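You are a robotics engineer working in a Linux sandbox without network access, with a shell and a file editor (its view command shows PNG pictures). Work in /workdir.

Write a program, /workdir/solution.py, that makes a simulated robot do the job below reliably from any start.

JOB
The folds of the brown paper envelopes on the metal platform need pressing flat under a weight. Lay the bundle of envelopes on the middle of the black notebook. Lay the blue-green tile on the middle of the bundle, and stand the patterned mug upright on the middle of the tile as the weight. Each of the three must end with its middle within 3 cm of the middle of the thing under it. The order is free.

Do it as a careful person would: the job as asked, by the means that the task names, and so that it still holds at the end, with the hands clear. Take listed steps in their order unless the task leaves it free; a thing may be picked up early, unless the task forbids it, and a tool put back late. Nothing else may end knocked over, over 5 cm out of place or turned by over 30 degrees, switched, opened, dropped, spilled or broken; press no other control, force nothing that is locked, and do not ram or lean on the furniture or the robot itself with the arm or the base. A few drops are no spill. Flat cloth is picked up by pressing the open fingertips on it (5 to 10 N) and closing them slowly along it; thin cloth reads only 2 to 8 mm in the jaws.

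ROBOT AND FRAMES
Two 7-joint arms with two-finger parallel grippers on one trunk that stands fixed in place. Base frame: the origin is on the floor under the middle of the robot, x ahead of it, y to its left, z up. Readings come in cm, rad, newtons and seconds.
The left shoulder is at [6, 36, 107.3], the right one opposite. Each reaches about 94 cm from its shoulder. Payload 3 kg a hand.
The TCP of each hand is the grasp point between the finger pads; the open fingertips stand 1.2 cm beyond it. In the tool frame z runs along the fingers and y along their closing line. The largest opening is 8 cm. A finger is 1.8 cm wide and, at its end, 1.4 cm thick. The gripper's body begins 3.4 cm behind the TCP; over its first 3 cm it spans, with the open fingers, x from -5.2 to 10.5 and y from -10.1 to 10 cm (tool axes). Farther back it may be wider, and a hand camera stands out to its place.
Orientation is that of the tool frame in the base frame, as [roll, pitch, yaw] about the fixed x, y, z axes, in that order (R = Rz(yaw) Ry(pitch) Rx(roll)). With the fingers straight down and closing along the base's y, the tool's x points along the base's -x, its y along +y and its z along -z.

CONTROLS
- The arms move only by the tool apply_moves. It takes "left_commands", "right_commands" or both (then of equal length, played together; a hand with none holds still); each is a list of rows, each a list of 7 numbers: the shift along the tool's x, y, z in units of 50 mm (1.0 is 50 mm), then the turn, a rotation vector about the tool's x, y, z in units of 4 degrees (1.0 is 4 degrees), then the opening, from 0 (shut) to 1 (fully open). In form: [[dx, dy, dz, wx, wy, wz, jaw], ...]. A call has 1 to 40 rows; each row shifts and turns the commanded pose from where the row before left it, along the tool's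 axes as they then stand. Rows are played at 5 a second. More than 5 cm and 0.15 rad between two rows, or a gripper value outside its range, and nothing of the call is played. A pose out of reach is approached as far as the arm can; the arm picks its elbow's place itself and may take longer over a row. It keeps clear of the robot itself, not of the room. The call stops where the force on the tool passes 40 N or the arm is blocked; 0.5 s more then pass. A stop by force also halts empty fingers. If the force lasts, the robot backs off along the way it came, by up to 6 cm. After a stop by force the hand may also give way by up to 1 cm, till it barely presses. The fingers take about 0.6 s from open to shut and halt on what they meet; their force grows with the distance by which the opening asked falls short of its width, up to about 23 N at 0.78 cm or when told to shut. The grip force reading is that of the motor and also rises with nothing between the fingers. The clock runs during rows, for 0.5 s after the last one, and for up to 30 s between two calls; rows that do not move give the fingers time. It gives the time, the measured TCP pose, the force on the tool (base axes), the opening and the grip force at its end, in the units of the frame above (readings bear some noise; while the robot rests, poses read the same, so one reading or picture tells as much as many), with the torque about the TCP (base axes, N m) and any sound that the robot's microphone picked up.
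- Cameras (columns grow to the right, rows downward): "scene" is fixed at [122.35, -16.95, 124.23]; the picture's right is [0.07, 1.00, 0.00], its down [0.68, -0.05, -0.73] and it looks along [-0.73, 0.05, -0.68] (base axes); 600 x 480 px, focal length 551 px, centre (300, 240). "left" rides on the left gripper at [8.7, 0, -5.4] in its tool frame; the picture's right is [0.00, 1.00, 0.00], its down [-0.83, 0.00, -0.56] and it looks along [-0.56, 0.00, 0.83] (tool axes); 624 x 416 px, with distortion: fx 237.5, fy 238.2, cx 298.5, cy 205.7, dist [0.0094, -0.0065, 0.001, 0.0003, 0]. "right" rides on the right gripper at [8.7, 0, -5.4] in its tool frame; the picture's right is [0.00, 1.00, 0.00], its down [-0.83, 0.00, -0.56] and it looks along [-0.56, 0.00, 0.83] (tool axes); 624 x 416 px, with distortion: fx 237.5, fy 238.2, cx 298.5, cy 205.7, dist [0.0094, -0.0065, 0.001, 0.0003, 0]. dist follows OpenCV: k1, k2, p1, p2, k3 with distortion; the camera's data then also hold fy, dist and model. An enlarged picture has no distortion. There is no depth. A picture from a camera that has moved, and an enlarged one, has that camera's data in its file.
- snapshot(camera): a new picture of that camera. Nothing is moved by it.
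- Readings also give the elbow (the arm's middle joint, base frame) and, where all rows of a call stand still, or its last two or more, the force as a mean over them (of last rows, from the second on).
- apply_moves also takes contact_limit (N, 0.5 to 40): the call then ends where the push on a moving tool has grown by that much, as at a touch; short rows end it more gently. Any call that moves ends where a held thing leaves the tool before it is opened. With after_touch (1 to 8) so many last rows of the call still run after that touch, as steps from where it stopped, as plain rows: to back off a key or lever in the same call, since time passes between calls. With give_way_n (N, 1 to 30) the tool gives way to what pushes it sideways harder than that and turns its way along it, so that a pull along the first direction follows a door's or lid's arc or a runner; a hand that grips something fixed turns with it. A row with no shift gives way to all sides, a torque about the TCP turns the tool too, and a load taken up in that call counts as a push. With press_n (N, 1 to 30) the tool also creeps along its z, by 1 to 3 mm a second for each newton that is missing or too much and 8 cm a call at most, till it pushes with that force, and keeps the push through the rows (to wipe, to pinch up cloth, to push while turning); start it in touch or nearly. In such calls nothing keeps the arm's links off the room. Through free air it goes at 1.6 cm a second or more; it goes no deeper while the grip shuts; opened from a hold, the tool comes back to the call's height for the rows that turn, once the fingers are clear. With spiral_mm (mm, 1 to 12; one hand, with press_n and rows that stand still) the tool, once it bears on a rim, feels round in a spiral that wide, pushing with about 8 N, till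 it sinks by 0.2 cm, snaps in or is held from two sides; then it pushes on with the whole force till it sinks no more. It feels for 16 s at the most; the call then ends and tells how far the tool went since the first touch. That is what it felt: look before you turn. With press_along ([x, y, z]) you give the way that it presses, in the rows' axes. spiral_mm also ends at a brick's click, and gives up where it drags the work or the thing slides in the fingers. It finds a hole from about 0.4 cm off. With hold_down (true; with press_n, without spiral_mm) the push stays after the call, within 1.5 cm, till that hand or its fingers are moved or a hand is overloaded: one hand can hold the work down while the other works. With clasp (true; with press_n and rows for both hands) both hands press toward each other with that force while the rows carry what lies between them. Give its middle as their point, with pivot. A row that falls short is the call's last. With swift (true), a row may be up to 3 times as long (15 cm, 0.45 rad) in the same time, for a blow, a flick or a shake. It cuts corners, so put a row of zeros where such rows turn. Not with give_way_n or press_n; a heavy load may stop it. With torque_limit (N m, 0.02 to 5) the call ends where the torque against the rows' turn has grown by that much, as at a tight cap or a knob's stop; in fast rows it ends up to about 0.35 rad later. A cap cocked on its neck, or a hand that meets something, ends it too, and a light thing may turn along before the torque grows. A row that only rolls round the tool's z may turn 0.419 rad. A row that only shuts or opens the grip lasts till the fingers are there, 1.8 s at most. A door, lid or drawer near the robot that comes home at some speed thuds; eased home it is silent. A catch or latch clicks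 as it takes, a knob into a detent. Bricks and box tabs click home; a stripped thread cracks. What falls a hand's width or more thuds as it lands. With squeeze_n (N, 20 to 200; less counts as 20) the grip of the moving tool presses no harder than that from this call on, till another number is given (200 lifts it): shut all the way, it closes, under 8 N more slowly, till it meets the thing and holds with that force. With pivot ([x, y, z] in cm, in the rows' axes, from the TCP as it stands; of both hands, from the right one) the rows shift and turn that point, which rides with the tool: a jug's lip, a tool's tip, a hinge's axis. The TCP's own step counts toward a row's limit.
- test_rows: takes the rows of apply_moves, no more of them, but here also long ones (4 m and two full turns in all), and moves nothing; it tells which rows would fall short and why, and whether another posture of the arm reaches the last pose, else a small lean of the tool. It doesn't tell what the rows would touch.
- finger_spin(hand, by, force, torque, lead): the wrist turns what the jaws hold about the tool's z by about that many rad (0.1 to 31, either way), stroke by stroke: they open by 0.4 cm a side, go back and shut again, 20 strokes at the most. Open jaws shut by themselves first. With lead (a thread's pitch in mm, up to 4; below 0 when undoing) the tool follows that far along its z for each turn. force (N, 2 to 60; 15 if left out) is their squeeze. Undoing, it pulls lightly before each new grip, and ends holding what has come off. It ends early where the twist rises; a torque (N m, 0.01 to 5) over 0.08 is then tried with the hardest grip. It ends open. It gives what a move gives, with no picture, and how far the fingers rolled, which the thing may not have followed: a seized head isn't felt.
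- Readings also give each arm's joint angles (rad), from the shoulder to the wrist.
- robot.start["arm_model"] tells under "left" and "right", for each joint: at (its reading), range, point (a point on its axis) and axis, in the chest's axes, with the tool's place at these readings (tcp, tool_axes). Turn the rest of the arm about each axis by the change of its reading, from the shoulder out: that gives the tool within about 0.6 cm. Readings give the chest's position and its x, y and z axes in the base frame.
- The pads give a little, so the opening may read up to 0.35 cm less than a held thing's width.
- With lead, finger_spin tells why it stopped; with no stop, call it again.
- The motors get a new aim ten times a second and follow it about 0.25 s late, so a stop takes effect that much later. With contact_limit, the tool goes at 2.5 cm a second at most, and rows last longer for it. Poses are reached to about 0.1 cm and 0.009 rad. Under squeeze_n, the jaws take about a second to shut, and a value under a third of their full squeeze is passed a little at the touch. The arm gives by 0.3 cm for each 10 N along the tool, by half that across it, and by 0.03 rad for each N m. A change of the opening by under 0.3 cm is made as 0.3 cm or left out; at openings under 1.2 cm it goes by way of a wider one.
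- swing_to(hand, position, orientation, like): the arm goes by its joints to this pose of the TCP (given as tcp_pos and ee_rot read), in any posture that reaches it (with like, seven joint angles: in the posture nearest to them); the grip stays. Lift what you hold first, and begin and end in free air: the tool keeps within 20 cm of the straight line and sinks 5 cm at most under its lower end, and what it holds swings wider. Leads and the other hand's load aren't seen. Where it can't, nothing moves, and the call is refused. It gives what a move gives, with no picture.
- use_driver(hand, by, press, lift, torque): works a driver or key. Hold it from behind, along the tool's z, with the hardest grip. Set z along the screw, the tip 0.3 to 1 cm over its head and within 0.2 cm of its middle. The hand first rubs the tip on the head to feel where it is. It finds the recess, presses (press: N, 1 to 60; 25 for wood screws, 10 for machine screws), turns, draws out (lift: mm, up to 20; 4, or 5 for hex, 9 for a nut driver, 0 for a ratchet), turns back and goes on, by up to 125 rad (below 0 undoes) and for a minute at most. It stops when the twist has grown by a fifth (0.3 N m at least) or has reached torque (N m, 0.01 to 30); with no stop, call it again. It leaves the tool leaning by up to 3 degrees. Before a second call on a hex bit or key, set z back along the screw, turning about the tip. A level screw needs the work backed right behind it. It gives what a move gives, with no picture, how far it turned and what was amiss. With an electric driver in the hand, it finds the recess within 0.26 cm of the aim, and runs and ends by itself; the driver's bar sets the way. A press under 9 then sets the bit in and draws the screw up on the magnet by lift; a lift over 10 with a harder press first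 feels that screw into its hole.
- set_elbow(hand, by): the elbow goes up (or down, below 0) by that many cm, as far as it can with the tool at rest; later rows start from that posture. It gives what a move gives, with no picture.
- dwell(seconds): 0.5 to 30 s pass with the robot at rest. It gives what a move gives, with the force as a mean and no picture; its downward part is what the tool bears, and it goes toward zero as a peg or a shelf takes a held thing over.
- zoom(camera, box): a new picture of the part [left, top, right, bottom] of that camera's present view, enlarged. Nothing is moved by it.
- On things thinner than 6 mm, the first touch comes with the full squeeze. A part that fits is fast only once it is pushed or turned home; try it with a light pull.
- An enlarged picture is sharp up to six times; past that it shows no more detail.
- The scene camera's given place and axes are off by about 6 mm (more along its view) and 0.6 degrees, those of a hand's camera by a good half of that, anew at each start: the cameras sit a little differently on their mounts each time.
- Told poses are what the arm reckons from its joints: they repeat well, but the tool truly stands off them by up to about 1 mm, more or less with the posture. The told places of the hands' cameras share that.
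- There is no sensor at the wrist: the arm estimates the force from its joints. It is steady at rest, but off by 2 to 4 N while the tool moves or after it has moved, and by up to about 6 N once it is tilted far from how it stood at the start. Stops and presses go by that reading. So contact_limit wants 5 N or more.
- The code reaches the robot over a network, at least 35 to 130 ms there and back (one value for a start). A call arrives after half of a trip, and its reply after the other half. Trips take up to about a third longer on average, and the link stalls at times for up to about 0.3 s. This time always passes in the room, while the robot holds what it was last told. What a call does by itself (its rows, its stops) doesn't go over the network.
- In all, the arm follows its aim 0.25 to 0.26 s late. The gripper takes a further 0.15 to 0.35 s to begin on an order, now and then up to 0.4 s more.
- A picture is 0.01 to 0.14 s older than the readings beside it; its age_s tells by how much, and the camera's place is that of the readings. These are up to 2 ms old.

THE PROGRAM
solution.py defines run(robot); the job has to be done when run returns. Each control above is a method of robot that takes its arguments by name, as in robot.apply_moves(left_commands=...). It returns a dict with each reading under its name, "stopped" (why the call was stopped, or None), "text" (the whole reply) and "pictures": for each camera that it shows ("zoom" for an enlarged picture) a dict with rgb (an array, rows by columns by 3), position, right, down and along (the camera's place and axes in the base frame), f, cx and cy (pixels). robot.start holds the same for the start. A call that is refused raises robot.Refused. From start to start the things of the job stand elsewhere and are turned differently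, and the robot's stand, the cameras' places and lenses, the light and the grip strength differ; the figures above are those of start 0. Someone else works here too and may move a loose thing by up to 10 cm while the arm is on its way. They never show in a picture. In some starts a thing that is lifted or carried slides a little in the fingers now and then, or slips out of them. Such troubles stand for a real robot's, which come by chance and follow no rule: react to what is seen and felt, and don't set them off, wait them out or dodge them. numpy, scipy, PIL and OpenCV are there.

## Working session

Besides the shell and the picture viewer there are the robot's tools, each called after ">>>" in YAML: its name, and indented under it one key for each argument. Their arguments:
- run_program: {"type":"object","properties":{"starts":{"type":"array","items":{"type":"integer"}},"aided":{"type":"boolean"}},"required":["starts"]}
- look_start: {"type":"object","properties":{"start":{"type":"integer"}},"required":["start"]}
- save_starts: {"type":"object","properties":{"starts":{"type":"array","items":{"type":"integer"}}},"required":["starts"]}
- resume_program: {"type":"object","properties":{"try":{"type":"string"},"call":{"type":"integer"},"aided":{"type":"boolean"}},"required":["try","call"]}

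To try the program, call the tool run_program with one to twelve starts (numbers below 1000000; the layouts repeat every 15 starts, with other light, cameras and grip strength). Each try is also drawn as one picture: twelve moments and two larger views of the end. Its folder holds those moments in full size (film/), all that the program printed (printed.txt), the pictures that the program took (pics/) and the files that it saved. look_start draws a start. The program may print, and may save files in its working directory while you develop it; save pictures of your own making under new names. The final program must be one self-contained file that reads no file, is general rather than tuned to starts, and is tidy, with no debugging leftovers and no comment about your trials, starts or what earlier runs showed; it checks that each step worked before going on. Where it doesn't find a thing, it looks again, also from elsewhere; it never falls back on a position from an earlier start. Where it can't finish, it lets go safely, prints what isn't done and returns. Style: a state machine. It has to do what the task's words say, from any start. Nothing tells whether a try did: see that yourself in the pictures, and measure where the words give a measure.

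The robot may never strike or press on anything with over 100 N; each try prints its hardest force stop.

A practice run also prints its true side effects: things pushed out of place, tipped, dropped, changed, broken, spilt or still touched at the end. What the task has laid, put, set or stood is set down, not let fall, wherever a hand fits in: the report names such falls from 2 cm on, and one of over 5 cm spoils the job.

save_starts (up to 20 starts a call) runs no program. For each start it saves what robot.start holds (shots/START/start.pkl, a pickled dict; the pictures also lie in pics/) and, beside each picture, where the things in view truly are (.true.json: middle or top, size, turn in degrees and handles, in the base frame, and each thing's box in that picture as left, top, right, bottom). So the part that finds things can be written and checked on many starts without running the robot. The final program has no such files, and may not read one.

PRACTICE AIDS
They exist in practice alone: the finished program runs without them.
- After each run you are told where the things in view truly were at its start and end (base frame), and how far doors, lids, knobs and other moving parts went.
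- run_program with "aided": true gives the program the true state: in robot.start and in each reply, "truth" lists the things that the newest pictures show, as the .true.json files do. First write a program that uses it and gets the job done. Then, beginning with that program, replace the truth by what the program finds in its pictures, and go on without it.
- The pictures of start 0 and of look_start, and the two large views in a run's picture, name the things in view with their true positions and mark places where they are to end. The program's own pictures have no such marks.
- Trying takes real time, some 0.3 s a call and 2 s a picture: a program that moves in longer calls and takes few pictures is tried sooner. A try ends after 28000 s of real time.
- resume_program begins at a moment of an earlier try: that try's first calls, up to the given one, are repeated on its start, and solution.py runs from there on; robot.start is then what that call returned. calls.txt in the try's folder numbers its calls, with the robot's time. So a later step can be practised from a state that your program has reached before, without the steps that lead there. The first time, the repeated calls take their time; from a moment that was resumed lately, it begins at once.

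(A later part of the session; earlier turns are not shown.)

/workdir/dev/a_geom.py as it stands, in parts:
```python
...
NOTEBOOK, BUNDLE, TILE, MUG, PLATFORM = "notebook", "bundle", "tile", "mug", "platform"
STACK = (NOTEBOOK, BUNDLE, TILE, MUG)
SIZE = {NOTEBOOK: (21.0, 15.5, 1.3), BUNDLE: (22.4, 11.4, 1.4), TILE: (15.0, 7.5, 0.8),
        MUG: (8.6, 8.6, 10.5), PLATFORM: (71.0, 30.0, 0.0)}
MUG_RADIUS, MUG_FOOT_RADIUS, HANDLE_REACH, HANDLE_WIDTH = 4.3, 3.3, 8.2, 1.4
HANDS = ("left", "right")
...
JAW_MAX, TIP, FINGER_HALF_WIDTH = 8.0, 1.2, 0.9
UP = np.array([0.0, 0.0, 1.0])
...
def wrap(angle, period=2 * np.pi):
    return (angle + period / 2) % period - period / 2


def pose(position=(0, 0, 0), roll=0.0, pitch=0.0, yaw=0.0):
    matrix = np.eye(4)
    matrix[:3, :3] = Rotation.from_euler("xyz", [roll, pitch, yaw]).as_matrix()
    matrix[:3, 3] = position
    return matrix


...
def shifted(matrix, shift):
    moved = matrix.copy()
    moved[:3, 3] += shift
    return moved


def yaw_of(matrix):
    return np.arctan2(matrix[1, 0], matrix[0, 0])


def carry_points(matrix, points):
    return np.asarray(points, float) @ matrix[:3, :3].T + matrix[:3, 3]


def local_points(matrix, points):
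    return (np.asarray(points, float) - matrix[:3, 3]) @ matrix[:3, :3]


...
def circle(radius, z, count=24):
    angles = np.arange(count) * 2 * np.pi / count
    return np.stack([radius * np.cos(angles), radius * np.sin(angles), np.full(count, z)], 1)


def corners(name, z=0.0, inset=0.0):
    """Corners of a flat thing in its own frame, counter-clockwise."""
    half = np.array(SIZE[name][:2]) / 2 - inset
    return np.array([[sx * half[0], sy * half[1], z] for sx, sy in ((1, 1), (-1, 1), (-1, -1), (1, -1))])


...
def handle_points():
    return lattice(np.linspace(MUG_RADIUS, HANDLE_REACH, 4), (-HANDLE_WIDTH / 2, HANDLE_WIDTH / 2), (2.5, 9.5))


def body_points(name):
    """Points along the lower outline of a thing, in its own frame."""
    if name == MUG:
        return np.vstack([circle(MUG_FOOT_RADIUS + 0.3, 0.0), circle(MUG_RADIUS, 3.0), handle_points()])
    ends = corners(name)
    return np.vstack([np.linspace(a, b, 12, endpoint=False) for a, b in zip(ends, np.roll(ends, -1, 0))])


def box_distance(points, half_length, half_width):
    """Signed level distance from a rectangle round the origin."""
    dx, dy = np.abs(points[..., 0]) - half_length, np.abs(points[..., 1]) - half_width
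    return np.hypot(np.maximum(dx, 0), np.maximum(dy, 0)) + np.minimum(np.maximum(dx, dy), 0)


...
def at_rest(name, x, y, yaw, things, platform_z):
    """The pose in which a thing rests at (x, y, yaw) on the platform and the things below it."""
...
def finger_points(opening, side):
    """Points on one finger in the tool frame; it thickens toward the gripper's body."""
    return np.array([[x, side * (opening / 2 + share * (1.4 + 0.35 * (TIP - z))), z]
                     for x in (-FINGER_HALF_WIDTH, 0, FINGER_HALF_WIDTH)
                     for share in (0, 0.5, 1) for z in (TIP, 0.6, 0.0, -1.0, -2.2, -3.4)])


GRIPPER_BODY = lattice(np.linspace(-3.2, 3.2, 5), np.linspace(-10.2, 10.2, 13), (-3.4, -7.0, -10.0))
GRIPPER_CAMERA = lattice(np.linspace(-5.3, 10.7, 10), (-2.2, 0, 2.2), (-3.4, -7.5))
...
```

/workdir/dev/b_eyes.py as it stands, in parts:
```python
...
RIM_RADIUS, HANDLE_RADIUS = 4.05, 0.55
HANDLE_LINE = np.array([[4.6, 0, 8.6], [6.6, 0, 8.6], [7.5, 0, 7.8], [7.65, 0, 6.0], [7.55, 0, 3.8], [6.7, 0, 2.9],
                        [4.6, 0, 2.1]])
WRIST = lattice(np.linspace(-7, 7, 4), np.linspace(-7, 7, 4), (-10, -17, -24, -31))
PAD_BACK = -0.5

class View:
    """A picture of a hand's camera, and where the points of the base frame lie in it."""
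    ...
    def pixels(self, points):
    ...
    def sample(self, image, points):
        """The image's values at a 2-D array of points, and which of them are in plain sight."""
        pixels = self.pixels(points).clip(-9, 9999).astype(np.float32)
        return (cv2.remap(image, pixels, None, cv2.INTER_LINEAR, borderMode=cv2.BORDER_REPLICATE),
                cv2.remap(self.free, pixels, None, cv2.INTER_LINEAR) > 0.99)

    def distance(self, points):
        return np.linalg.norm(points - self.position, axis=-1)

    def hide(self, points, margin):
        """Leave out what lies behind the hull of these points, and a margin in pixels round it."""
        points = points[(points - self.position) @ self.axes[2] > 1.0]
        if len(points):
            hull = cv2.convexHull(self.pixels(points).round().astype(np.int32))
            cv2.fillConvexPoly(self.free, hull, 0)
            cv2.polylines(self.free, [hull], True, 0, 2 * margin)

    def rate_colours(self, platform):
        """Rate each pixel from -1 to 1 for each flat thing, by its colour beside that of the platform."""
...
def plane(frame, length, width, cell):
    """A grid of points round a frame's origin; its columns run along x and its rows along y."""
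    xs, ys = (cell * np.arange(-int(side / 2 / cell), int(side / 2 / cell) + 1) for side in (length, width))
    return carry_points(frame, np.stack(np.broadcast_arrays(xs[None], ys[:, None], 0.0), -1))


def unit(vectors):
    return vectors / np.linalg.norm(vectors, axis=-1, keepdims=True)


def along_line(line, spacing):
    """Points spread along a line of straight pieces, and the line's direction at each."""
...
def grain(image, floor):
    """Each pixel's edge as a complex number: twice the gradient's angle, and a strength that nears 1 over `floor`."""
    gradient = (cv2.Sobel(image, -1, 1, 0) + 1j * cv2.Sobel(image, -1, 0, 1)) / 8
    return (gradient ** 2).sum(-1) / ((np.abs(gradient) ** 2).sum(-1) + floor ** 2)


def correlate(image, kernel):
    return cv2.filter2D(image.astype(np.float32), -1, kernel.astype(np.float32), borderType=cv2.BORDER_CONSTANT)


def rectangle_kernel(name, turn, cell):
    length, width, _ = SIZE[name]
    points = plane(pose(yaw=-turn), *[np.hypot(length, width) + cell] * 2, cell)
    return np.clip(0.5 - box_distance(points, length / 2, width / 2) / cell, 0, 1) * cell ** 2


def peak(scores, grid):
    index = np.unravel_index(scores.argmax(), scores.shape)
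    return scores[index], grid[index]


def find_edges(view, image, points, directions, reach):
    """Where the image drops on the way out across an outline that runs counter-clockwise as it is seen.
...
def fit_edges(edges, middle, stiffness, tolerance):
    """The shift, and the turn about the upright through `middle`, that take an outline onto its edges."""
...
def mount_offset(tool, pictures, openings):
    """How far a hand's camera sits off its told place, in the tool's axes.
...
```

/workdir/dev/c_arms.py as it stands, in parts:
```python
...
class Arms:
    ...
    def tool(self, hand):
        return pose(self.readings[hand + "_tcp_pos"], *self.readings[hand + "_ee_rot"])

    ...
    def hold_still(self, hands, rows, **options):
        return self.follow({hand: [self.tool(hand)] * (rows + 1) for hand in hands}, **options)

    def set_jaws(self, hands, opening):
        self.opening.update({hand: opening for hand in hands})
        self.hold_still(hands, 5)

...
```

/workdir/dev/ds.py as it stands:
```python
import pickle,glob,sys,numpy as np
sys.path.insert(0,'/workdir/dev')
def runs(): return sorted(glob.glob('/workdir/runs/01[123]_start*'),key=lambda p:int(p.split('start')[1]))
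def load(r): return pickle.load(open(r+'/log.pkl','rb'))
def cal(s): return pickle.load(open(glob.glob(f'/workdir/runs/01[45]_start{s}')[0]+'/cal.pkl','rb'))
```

View /workdir/tmp/m2.png

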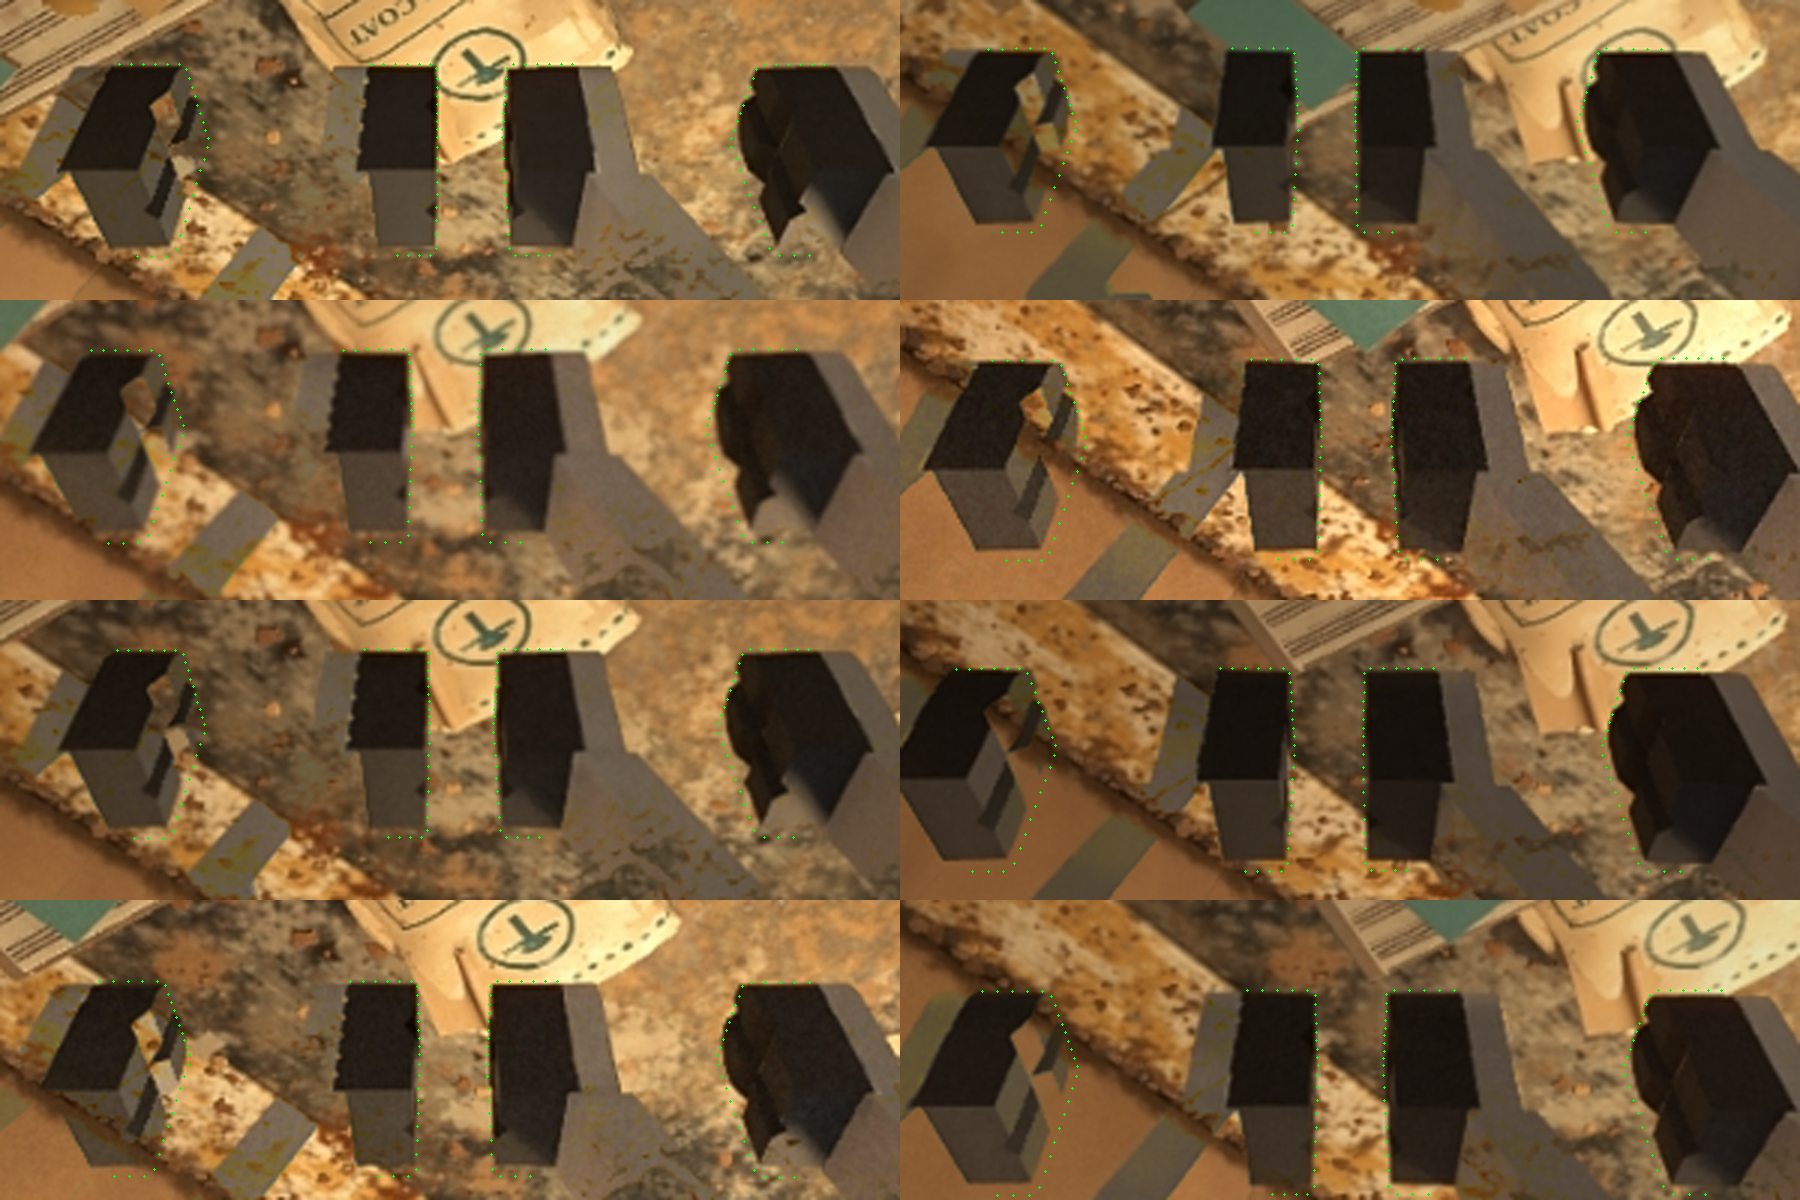

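```bash
cd /workdir && sed -i 's/^PAD_BACK = -0.5/PAD_BACK = -0.35/' dev/b_eyes.py && cat >> dev/b_eyes.py <<'E'


def level_of_best_match(views, frame):
    """The height at which the two cameras' pictures agree over the largest area."""
    greys = [cv2.GaussianBlur(view.colour[..., 1], (0, 0), 1.3) for view in views]
    grid = plane(frame, 90, 110, 0.5)

    def area(z):
        (first, seen_first), (second, seen_second) = (view.sample(grey, grid + z * UP) for view, grey in zip(views, greys))
        first, second = (image - cv2.GaussianBlur(image, (0, 0), 4) for image in (first, second))
        match = cv2.GaussianBlur(2 * first * second, (0, 0), 3) / cv2.GaussianBlur(first ** 2 + second ** 2 + 1e-3, (0, 0), 3)
        return np.sum(np.maximum(match - 0.5, 0) * seen_first * seen_second)

    return max(np.arange(35.0, 80.0, 0.5), key=area)


def search_platform(views):
    """The pose of the platform's top, known by the ribs along it, or None."""
    frame, cell = pose((55, 0, 0)), 0.25
    grid = plane(shifted(frame, level_of_best_match(views, frame) * UP), 110, 130, cell)
    ribs = []
    for view in views:
        colours, seen = view.sample(view.colour, grid)
        ribs.append(ndimage.gaussian_filter(grain(colours, 0.04) * seen, 3)[::4, ::4])
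    best = (0.0, None, None)
    for yaw in np.radians(np.arange(-180, 0, 1.5)):
        across = np.max([(-rib * np.exp(-2j * yaw)).real for rib in ribs], 0)
        score, middle = peak(correlate(np.maximum(across - 0.3, 0), rectangle_kernel(PLATFORM, yaw, 4 * cell)), grid[::4, ::4])
        if score > best[0]:
            best = (score, middle, yaw)
    DEBUG['platform'] = best[0]
    return pose(best[1], yaw=best[2]) if best[0] > 100 else None


class Eyes:
    """Finds the platform and the things on it with the hands' cameras."""

    def __init__(self, arms):
        self.arms = arms
        self.mount = {hand: np.zeros(3) for hand in HANDS}
        self.platform = None
        self.things = {}

    def calibrate(self):
        openings, pictures = [], []
        for opening in (1.5, JAW_MAX):
            self.arms.set_jaws(HANDS, opening)
            self.arms.hold_still(HANDS, 2)
            openings.append({hand: self.arms.width(hand) for hand in HANDS})
            pictures.append({hand: self.arms.picture(hand) for hand in HANDS})
        for hand in HANDS:
            self.mount[hand] = mount_offset(self.arms.tool(hand), [each[hand] for each in pictures],
                                            [each[hand] for each in openings])

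    def views(self):
        """New pictures of both cameras, with the hands left out."""
        views = []
        for hand in HANDS:
            view = View(self.arms.picture(hand), self.arms.tool(hand)[:3, :3] @ self.mount[hand])
            for other in HANDS:
                parts = [finger_points(self.arms.width(other), side) for side in (1, -1)] + [GRIPPER_BODY]
                for part in parts + ([GRIPPER_CAMERA, WRIST] if other != hand else []):
                    view.hide(carry_points(self.arms.tool(other), part), 5)
            views.append(view)
        return views

    def find_platform(self):
        self.platform = search_platform(self.views())
        return self.platform is not None

    def look(self, names=STACK):
        """Find things from the top one down, as each may hide the next. Returns the names of those seen."""
        views, seen = self.views(), set()
        for view in views:
            view.rate_colours(self.platform)
        views = [view for view in views if view.likeness]
        for name in reversed(STACK):
            if name in names and views:
                place = self.find_mug(views) if name == MUG else self.find_flat(name, views)
                if place is not None:
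                    self.things[name] = place
                    seen.add(name)
            for view in views:
                for part in self.solids(name):
                    view.hide(part, 3)
        for name in STACK:
            if name in seen:
                self.things[name] = self.resting(name, self.things[name][:3, 3], yaw_of(self.things[name]))
        return seen

    def resting(self, name, position, yaw):
        return at_rest(name, *position[:2], yaw, self.things, self.platform[2, 3])

    def solids(self, name):
        if name not in self.things:
            return []
        if name == MUG:
            parts = np.vstack([circle(MUG_RADIUS - 0.4, 0.0), circle(MUG_RADIUS, SIZE[MUG][2])]), handle_points()
        else:
            parts = [np.vstack([body_points(name), body_points(name) + SIZE[name][2] * UP])]
        return [carry_points(self.things[name], part) for part in parts]

    def search_grid(self, z, cell, margin):
        """A level grid over the platform and a margin round it, and each point's distance outside the platform."""
        length, width, _ = SIZE[PLATFORM]
        grid = plane(self.platform, length + 2 * margin, width + 2 * margin, cell)
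        outside = box_distance(local_points(self.platform, grid), length / 2, width / 2)
        return grid + (z - self.platform[2, 3]) * UP, outside

    def find_flat(self, name, views):
        z = self.things[name][2, 3] if name in self.things else self.platform[2, 3]
        for _ in range(2):
            place = self.search_flat(name, views, z + SIZE[name][2])
            if place is None or abs(place[2, 3] - z) < 0.5:
                break
            z = place[2, 3]
        if place is not None:
            for reach in (1.2, 0.7, 0.4):
                shift, turn = fit_edges(self.flat_edges(name, place, views, reach), place[:3, 3], (0.05, 0.05, 1e9, 2), reach / 4)
                place = self.resting(name, place[:3, 3] + shift, yaw_of(place) + turn)
        return place

    def search_flat(self, name, views, z, cell=0.4):
        """The place at which a flat thing covers the most of its colour, or None if too little of that shows."""
        grid, outside = self.search_grid(z, cell, 9)
        total = weight = 0.0
        for view in views:
            likeness, seen = view.sample(view.likeness[name], grid)
            nearness = seen * (40 / view.distance(grid)) ** 4
            total, weight = total + nearness * likeness, weight + nearness
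        evidence = np.minimum(total / (weight + 0.05), np.where(outside < 1, 1, 0.1))
        matches = [(*peak(correlate(evidence, rectangle_kernel(name, turn, cell)) * (outside < 0), grid), turn)
                   for turn in np.radians(np.arange(0, 180, 5))]
        score, middle, turn = max(matches, key=lambda match: match[0])
        yaw, (length, width, _) = yaw_of(self.platform) + turn, SIZE[name]
        DEBUG[name] = score / (length * width)
        if score < 0.1 * length * width:
            return None
        if name in self.things:
            before = self.things[name]
            inside = np.clip(0.5 - box_distance(local_points(before, grid), length / 2, width / 2) / cell, 0, 1)
            if np.sum(evidence * inside) * cell ** 2 > 0.85 * score:
                middle, yaw = before[:3, 3], yaw_of(before)
            yaw = yaw_of(before) + wrap(yaw - yaw_of(before), np.pi)
        return self.resting(name, middle, yaw)

    @staticmethod
    def flat_edges(name, place, views, reach):
        """Each view's edges of a flat thing. Only the tile's sides differ in colour from its top."""
        top = carry_points(place, corners(name, SIZE[name][2]))
        points, directions = along_line(np.vstack([top, top[0]]), 0.4)
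        edges = []
        for view in views:
            side_shows = np.sum(np.cross(directions, place[:3, 2]) * (view.position - points), 1) > 0
            outline = points - np.outer(side_shows * (name != TILE), SIZE[name][2] * place[:3, 2])
            edges.append(find_edges(view, view.likeness[name], outline, directions, reach))
        return edges

    def find_mug(self, views):
        """The mug's pose from the nearest view that shows its rim, or None."""
        found = []
        for view in views:
            score, middle = max((self.search_rim(view, self.platform[2, 3] + rise) for rise in (0, 1.2, 2.4, 3.5)),
                                key=lambda match: match[0])
            score, middle = self.search_rim(view, self.resting(MUG, middle, 0.0)[2, 3])
            DEBUG.setdefault('rim', []).append((score, middle, view.distance(middle)))
            if score > 0.3:
                found.append((view, self.resting(MUG, middle, 0.0)))
        found.sort(key=lambda match: match[0].distance(match[1][:3, 3]))
        if not found:
            return None
        bearings = np.radians(np.arange(0, 360, 5))
        scores = sum(self.handle_scores(view, place, bearings) for view, place in found)
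        DEBUG['handle'] = scores
        if scores.max() > 0.12:
            return found[0][1] @ pose(yaw=bearings[scores.argmax()])
        return found[0][1] @ pose(yaw=yaw_of(self.things[MUG])) if MUG in self.things else None

    def search_rim(self, view, foot_z, cell=0.2):
        """How well a ring of edges fits the rim of a mug that stands at this height, and where."""
        grid, outside = self.search_grid(foot_z + SIZE[MUG][2], cell, 5)
        colours, seen = view.sample(view.colour, grid)
        edges = grain(colours, 0.025) * ndimage.binary_erosion(seen)
        spots = plane(np.eye(4), 2 * MUG_RADIUS + 1, 2 * MUG_RADIUS + 1, cell)
        ring = np.clip(2 - np.abs(np.hypot(spots[..., 0], spots[..., 1]) - RIM_RADIUS) / cell, 0, 1)
        angle = 2 * np.arctan2(spots[..., 1], spots[..., 0])
        scores = correlate(edges.real, ring * np.cos(angle)) + correlate(edges.imag, ring * np.sin(angle))
        return peak(scores / ring.sum() * (outside < 0), grid)

    @staticmethod
    def handle_scores(view, place, bearings):
        """For each bearing, how well the edges in the picture follow a handle that points that way."""
        turns = [place @ pose(yaw=bearing) for bearing in bearings]
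        line, ways = along_line(HANDLE_LINE, 0.4)
        points = np.array([carry_points(turn, line) for turn in turns])
        directions = np.array([ways @ turn[:3, :3].T for turn in turns])
        toward = unit(view.position - points)
        across = np.cross(directions, toward)
        edges = grain(view.colour, 0.04)
        edges = np.dstack([edges.real, edges.imag]).astype(np.float32)
        slope = view.pixels(points + 0.1 * directions) - view.pixels(points)
        expected = -np.exp(2j * np.arctan2(slope[..., 1], slope[..., 0]))
        scores = 0.0
        for side in (1, -1):
            border = points + side * HANDLE_RADIUS * unit(across)
            sight = local_points(place, border[:, :, None] + np.arange(12)[:, None] * toward[:, :, None])
            behind = ((np.hypot(sight[..., 0], sight[..., 1]) < MUG_RADIUS) & (sight[..., 2] < SIZE[MUG][2])).any(-1)
            found, seen = view.sample(edges, border)
            agreement = found[..., 0] * expected.real + found[..., 1] * expected.imag
            scores = scores + np.mean((agreement - 0.1) * seen * ~behind * np.linalg.norm(across, axis=-1), 1) / 2
        return scores


DEBUG = {}
E
cat > dev/evlib.py <<'E'
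import sys,time; sys.path.insert(0,'/workdir/dev')
exec(open('/workdir/dev/a_geom.py').read()+open('/workdir/dev/b_eyes.py').read()+open('/workdir/dev/c_arms.py').read())
import ds, pickle
cv2.setNumThreads(1)
np.set_printoptions(precision=2,suppress=True,linewidth=200)
class Fake(Arms):
    def __init__(s): pass
    def set(s,e): s.readings=e['readings']; s.pics=e['pics']
    def picture(s,c): return s.pics[c]
def eyes_for(s):
    arms=Fake(); eyes=Eyes(arms); C=ds.cal(s); arms.set(C[2])
    for c in HANDS:
        eyes.mount[c]=mount_offset(arms.tool(c),[C[i]['pics'][c] for i in (1,2)],[C[i]['readings'][c+'_gripper_width'] for i in (1,2)])
    return arms,eyes
E
cat > dev/ev1.py <<'E'
exec(open('/workdir/dev/evlib.py').read())
ims=[]
for s in range(15):
    arms,eyes=eyes_for(s); t0=time.time()
    eyes.find_platform(); P=eyes.platform
    L=ds.load(ds.runs()[s]); tp=[e['truth'].get('hop-up platform') for e in L if e['truth'].get('hop-up platform')]
    print(s,P[:3,3],np.degrees(yaw_of(P)),DEBUG['platform'],tp[0]['centre'] if tp else None,round(time.time()-t0,1))
    v=eyes.views()[0]; im=v.picture['rgb'].copy()
    cv2.polylines(im,[v.pixels(carry_points(P,corners(PLATFORM))).round().astype(np.int32)],True,(0,255,0),1)
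    im[v.free==0]//=2
    ims.append(cv2.resize(im,(468,312),interpolation=cv2.INTER_AREA))
ims.append(ims[0]*0)
cv2.imwrite('/workdir/tmp/m1.png',np.vstack([np.hstack(ims[i*4:i*4+4]) for i in range(4)])[...,::-1])
E
python3 dev/ev1.py
```

```text
0 [58.  -2.  56.5] -58.499999999999986 285.25714 [58.7, -1.4, 28.4] 0.7
1 [51.  0. 57.] -59.99999999999999 272.81387 [51.6, -1.4, 28.4] 0.8
2 [54.  -4.  57.5] -59.99999999999999 266.35934 [55.1, -5.0, 28.4] 0.8
3 [55.  1. 57.] -59.99999999999999 277.63495 [55.1, 2.1, 28.4] 0.8
4 [51.  -1.  56.5] -59.99999999999999 272.67795 [51.6, -1.4, 28.4] 0.7
5 [51.  -1.  56.5] -61.50000000000001 245.31116 [51.6, -1.4, 28.4] 0.8
6 [57.  -1.  56.5] -58.499999999999986 279.00162 [58.7, -1.4, 28.4] 0.7
7 [51.  0. 57.] -59.99999999999999 276.9143 [51.6, -1.4, 28.4] 0.8
8 [51.  -1.  57.5] -59.99999999999999 249.67268 [51.6, -1.4, 28.4] 0.8
9 [52. -2. 57.] -59.99999999999999 263.04205 [51.6, -1.4, 28.4] 0.8
10 [51. -2. 56.] -59.99999999999999 279.89938 [51.6, -1.4, 28.4] 0.8
11 [50.  6. 57.] -61.50000000000001 271.31952 [51.6, 5.6, 28.4] 0.8
12 [54. -4. 57.] -58.499999999999986 280.2805 [55.1, -5.0, 28.4] 0.7
13 [47.   3.  56.5] -59.99999999999999 287.0128 [48.1, 2.1, 28.4] 0.8
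14 [51.  -1.  57.5] -59.99999999999999 289.67334 [51.6, -1.4, 28.4] 0.7
```

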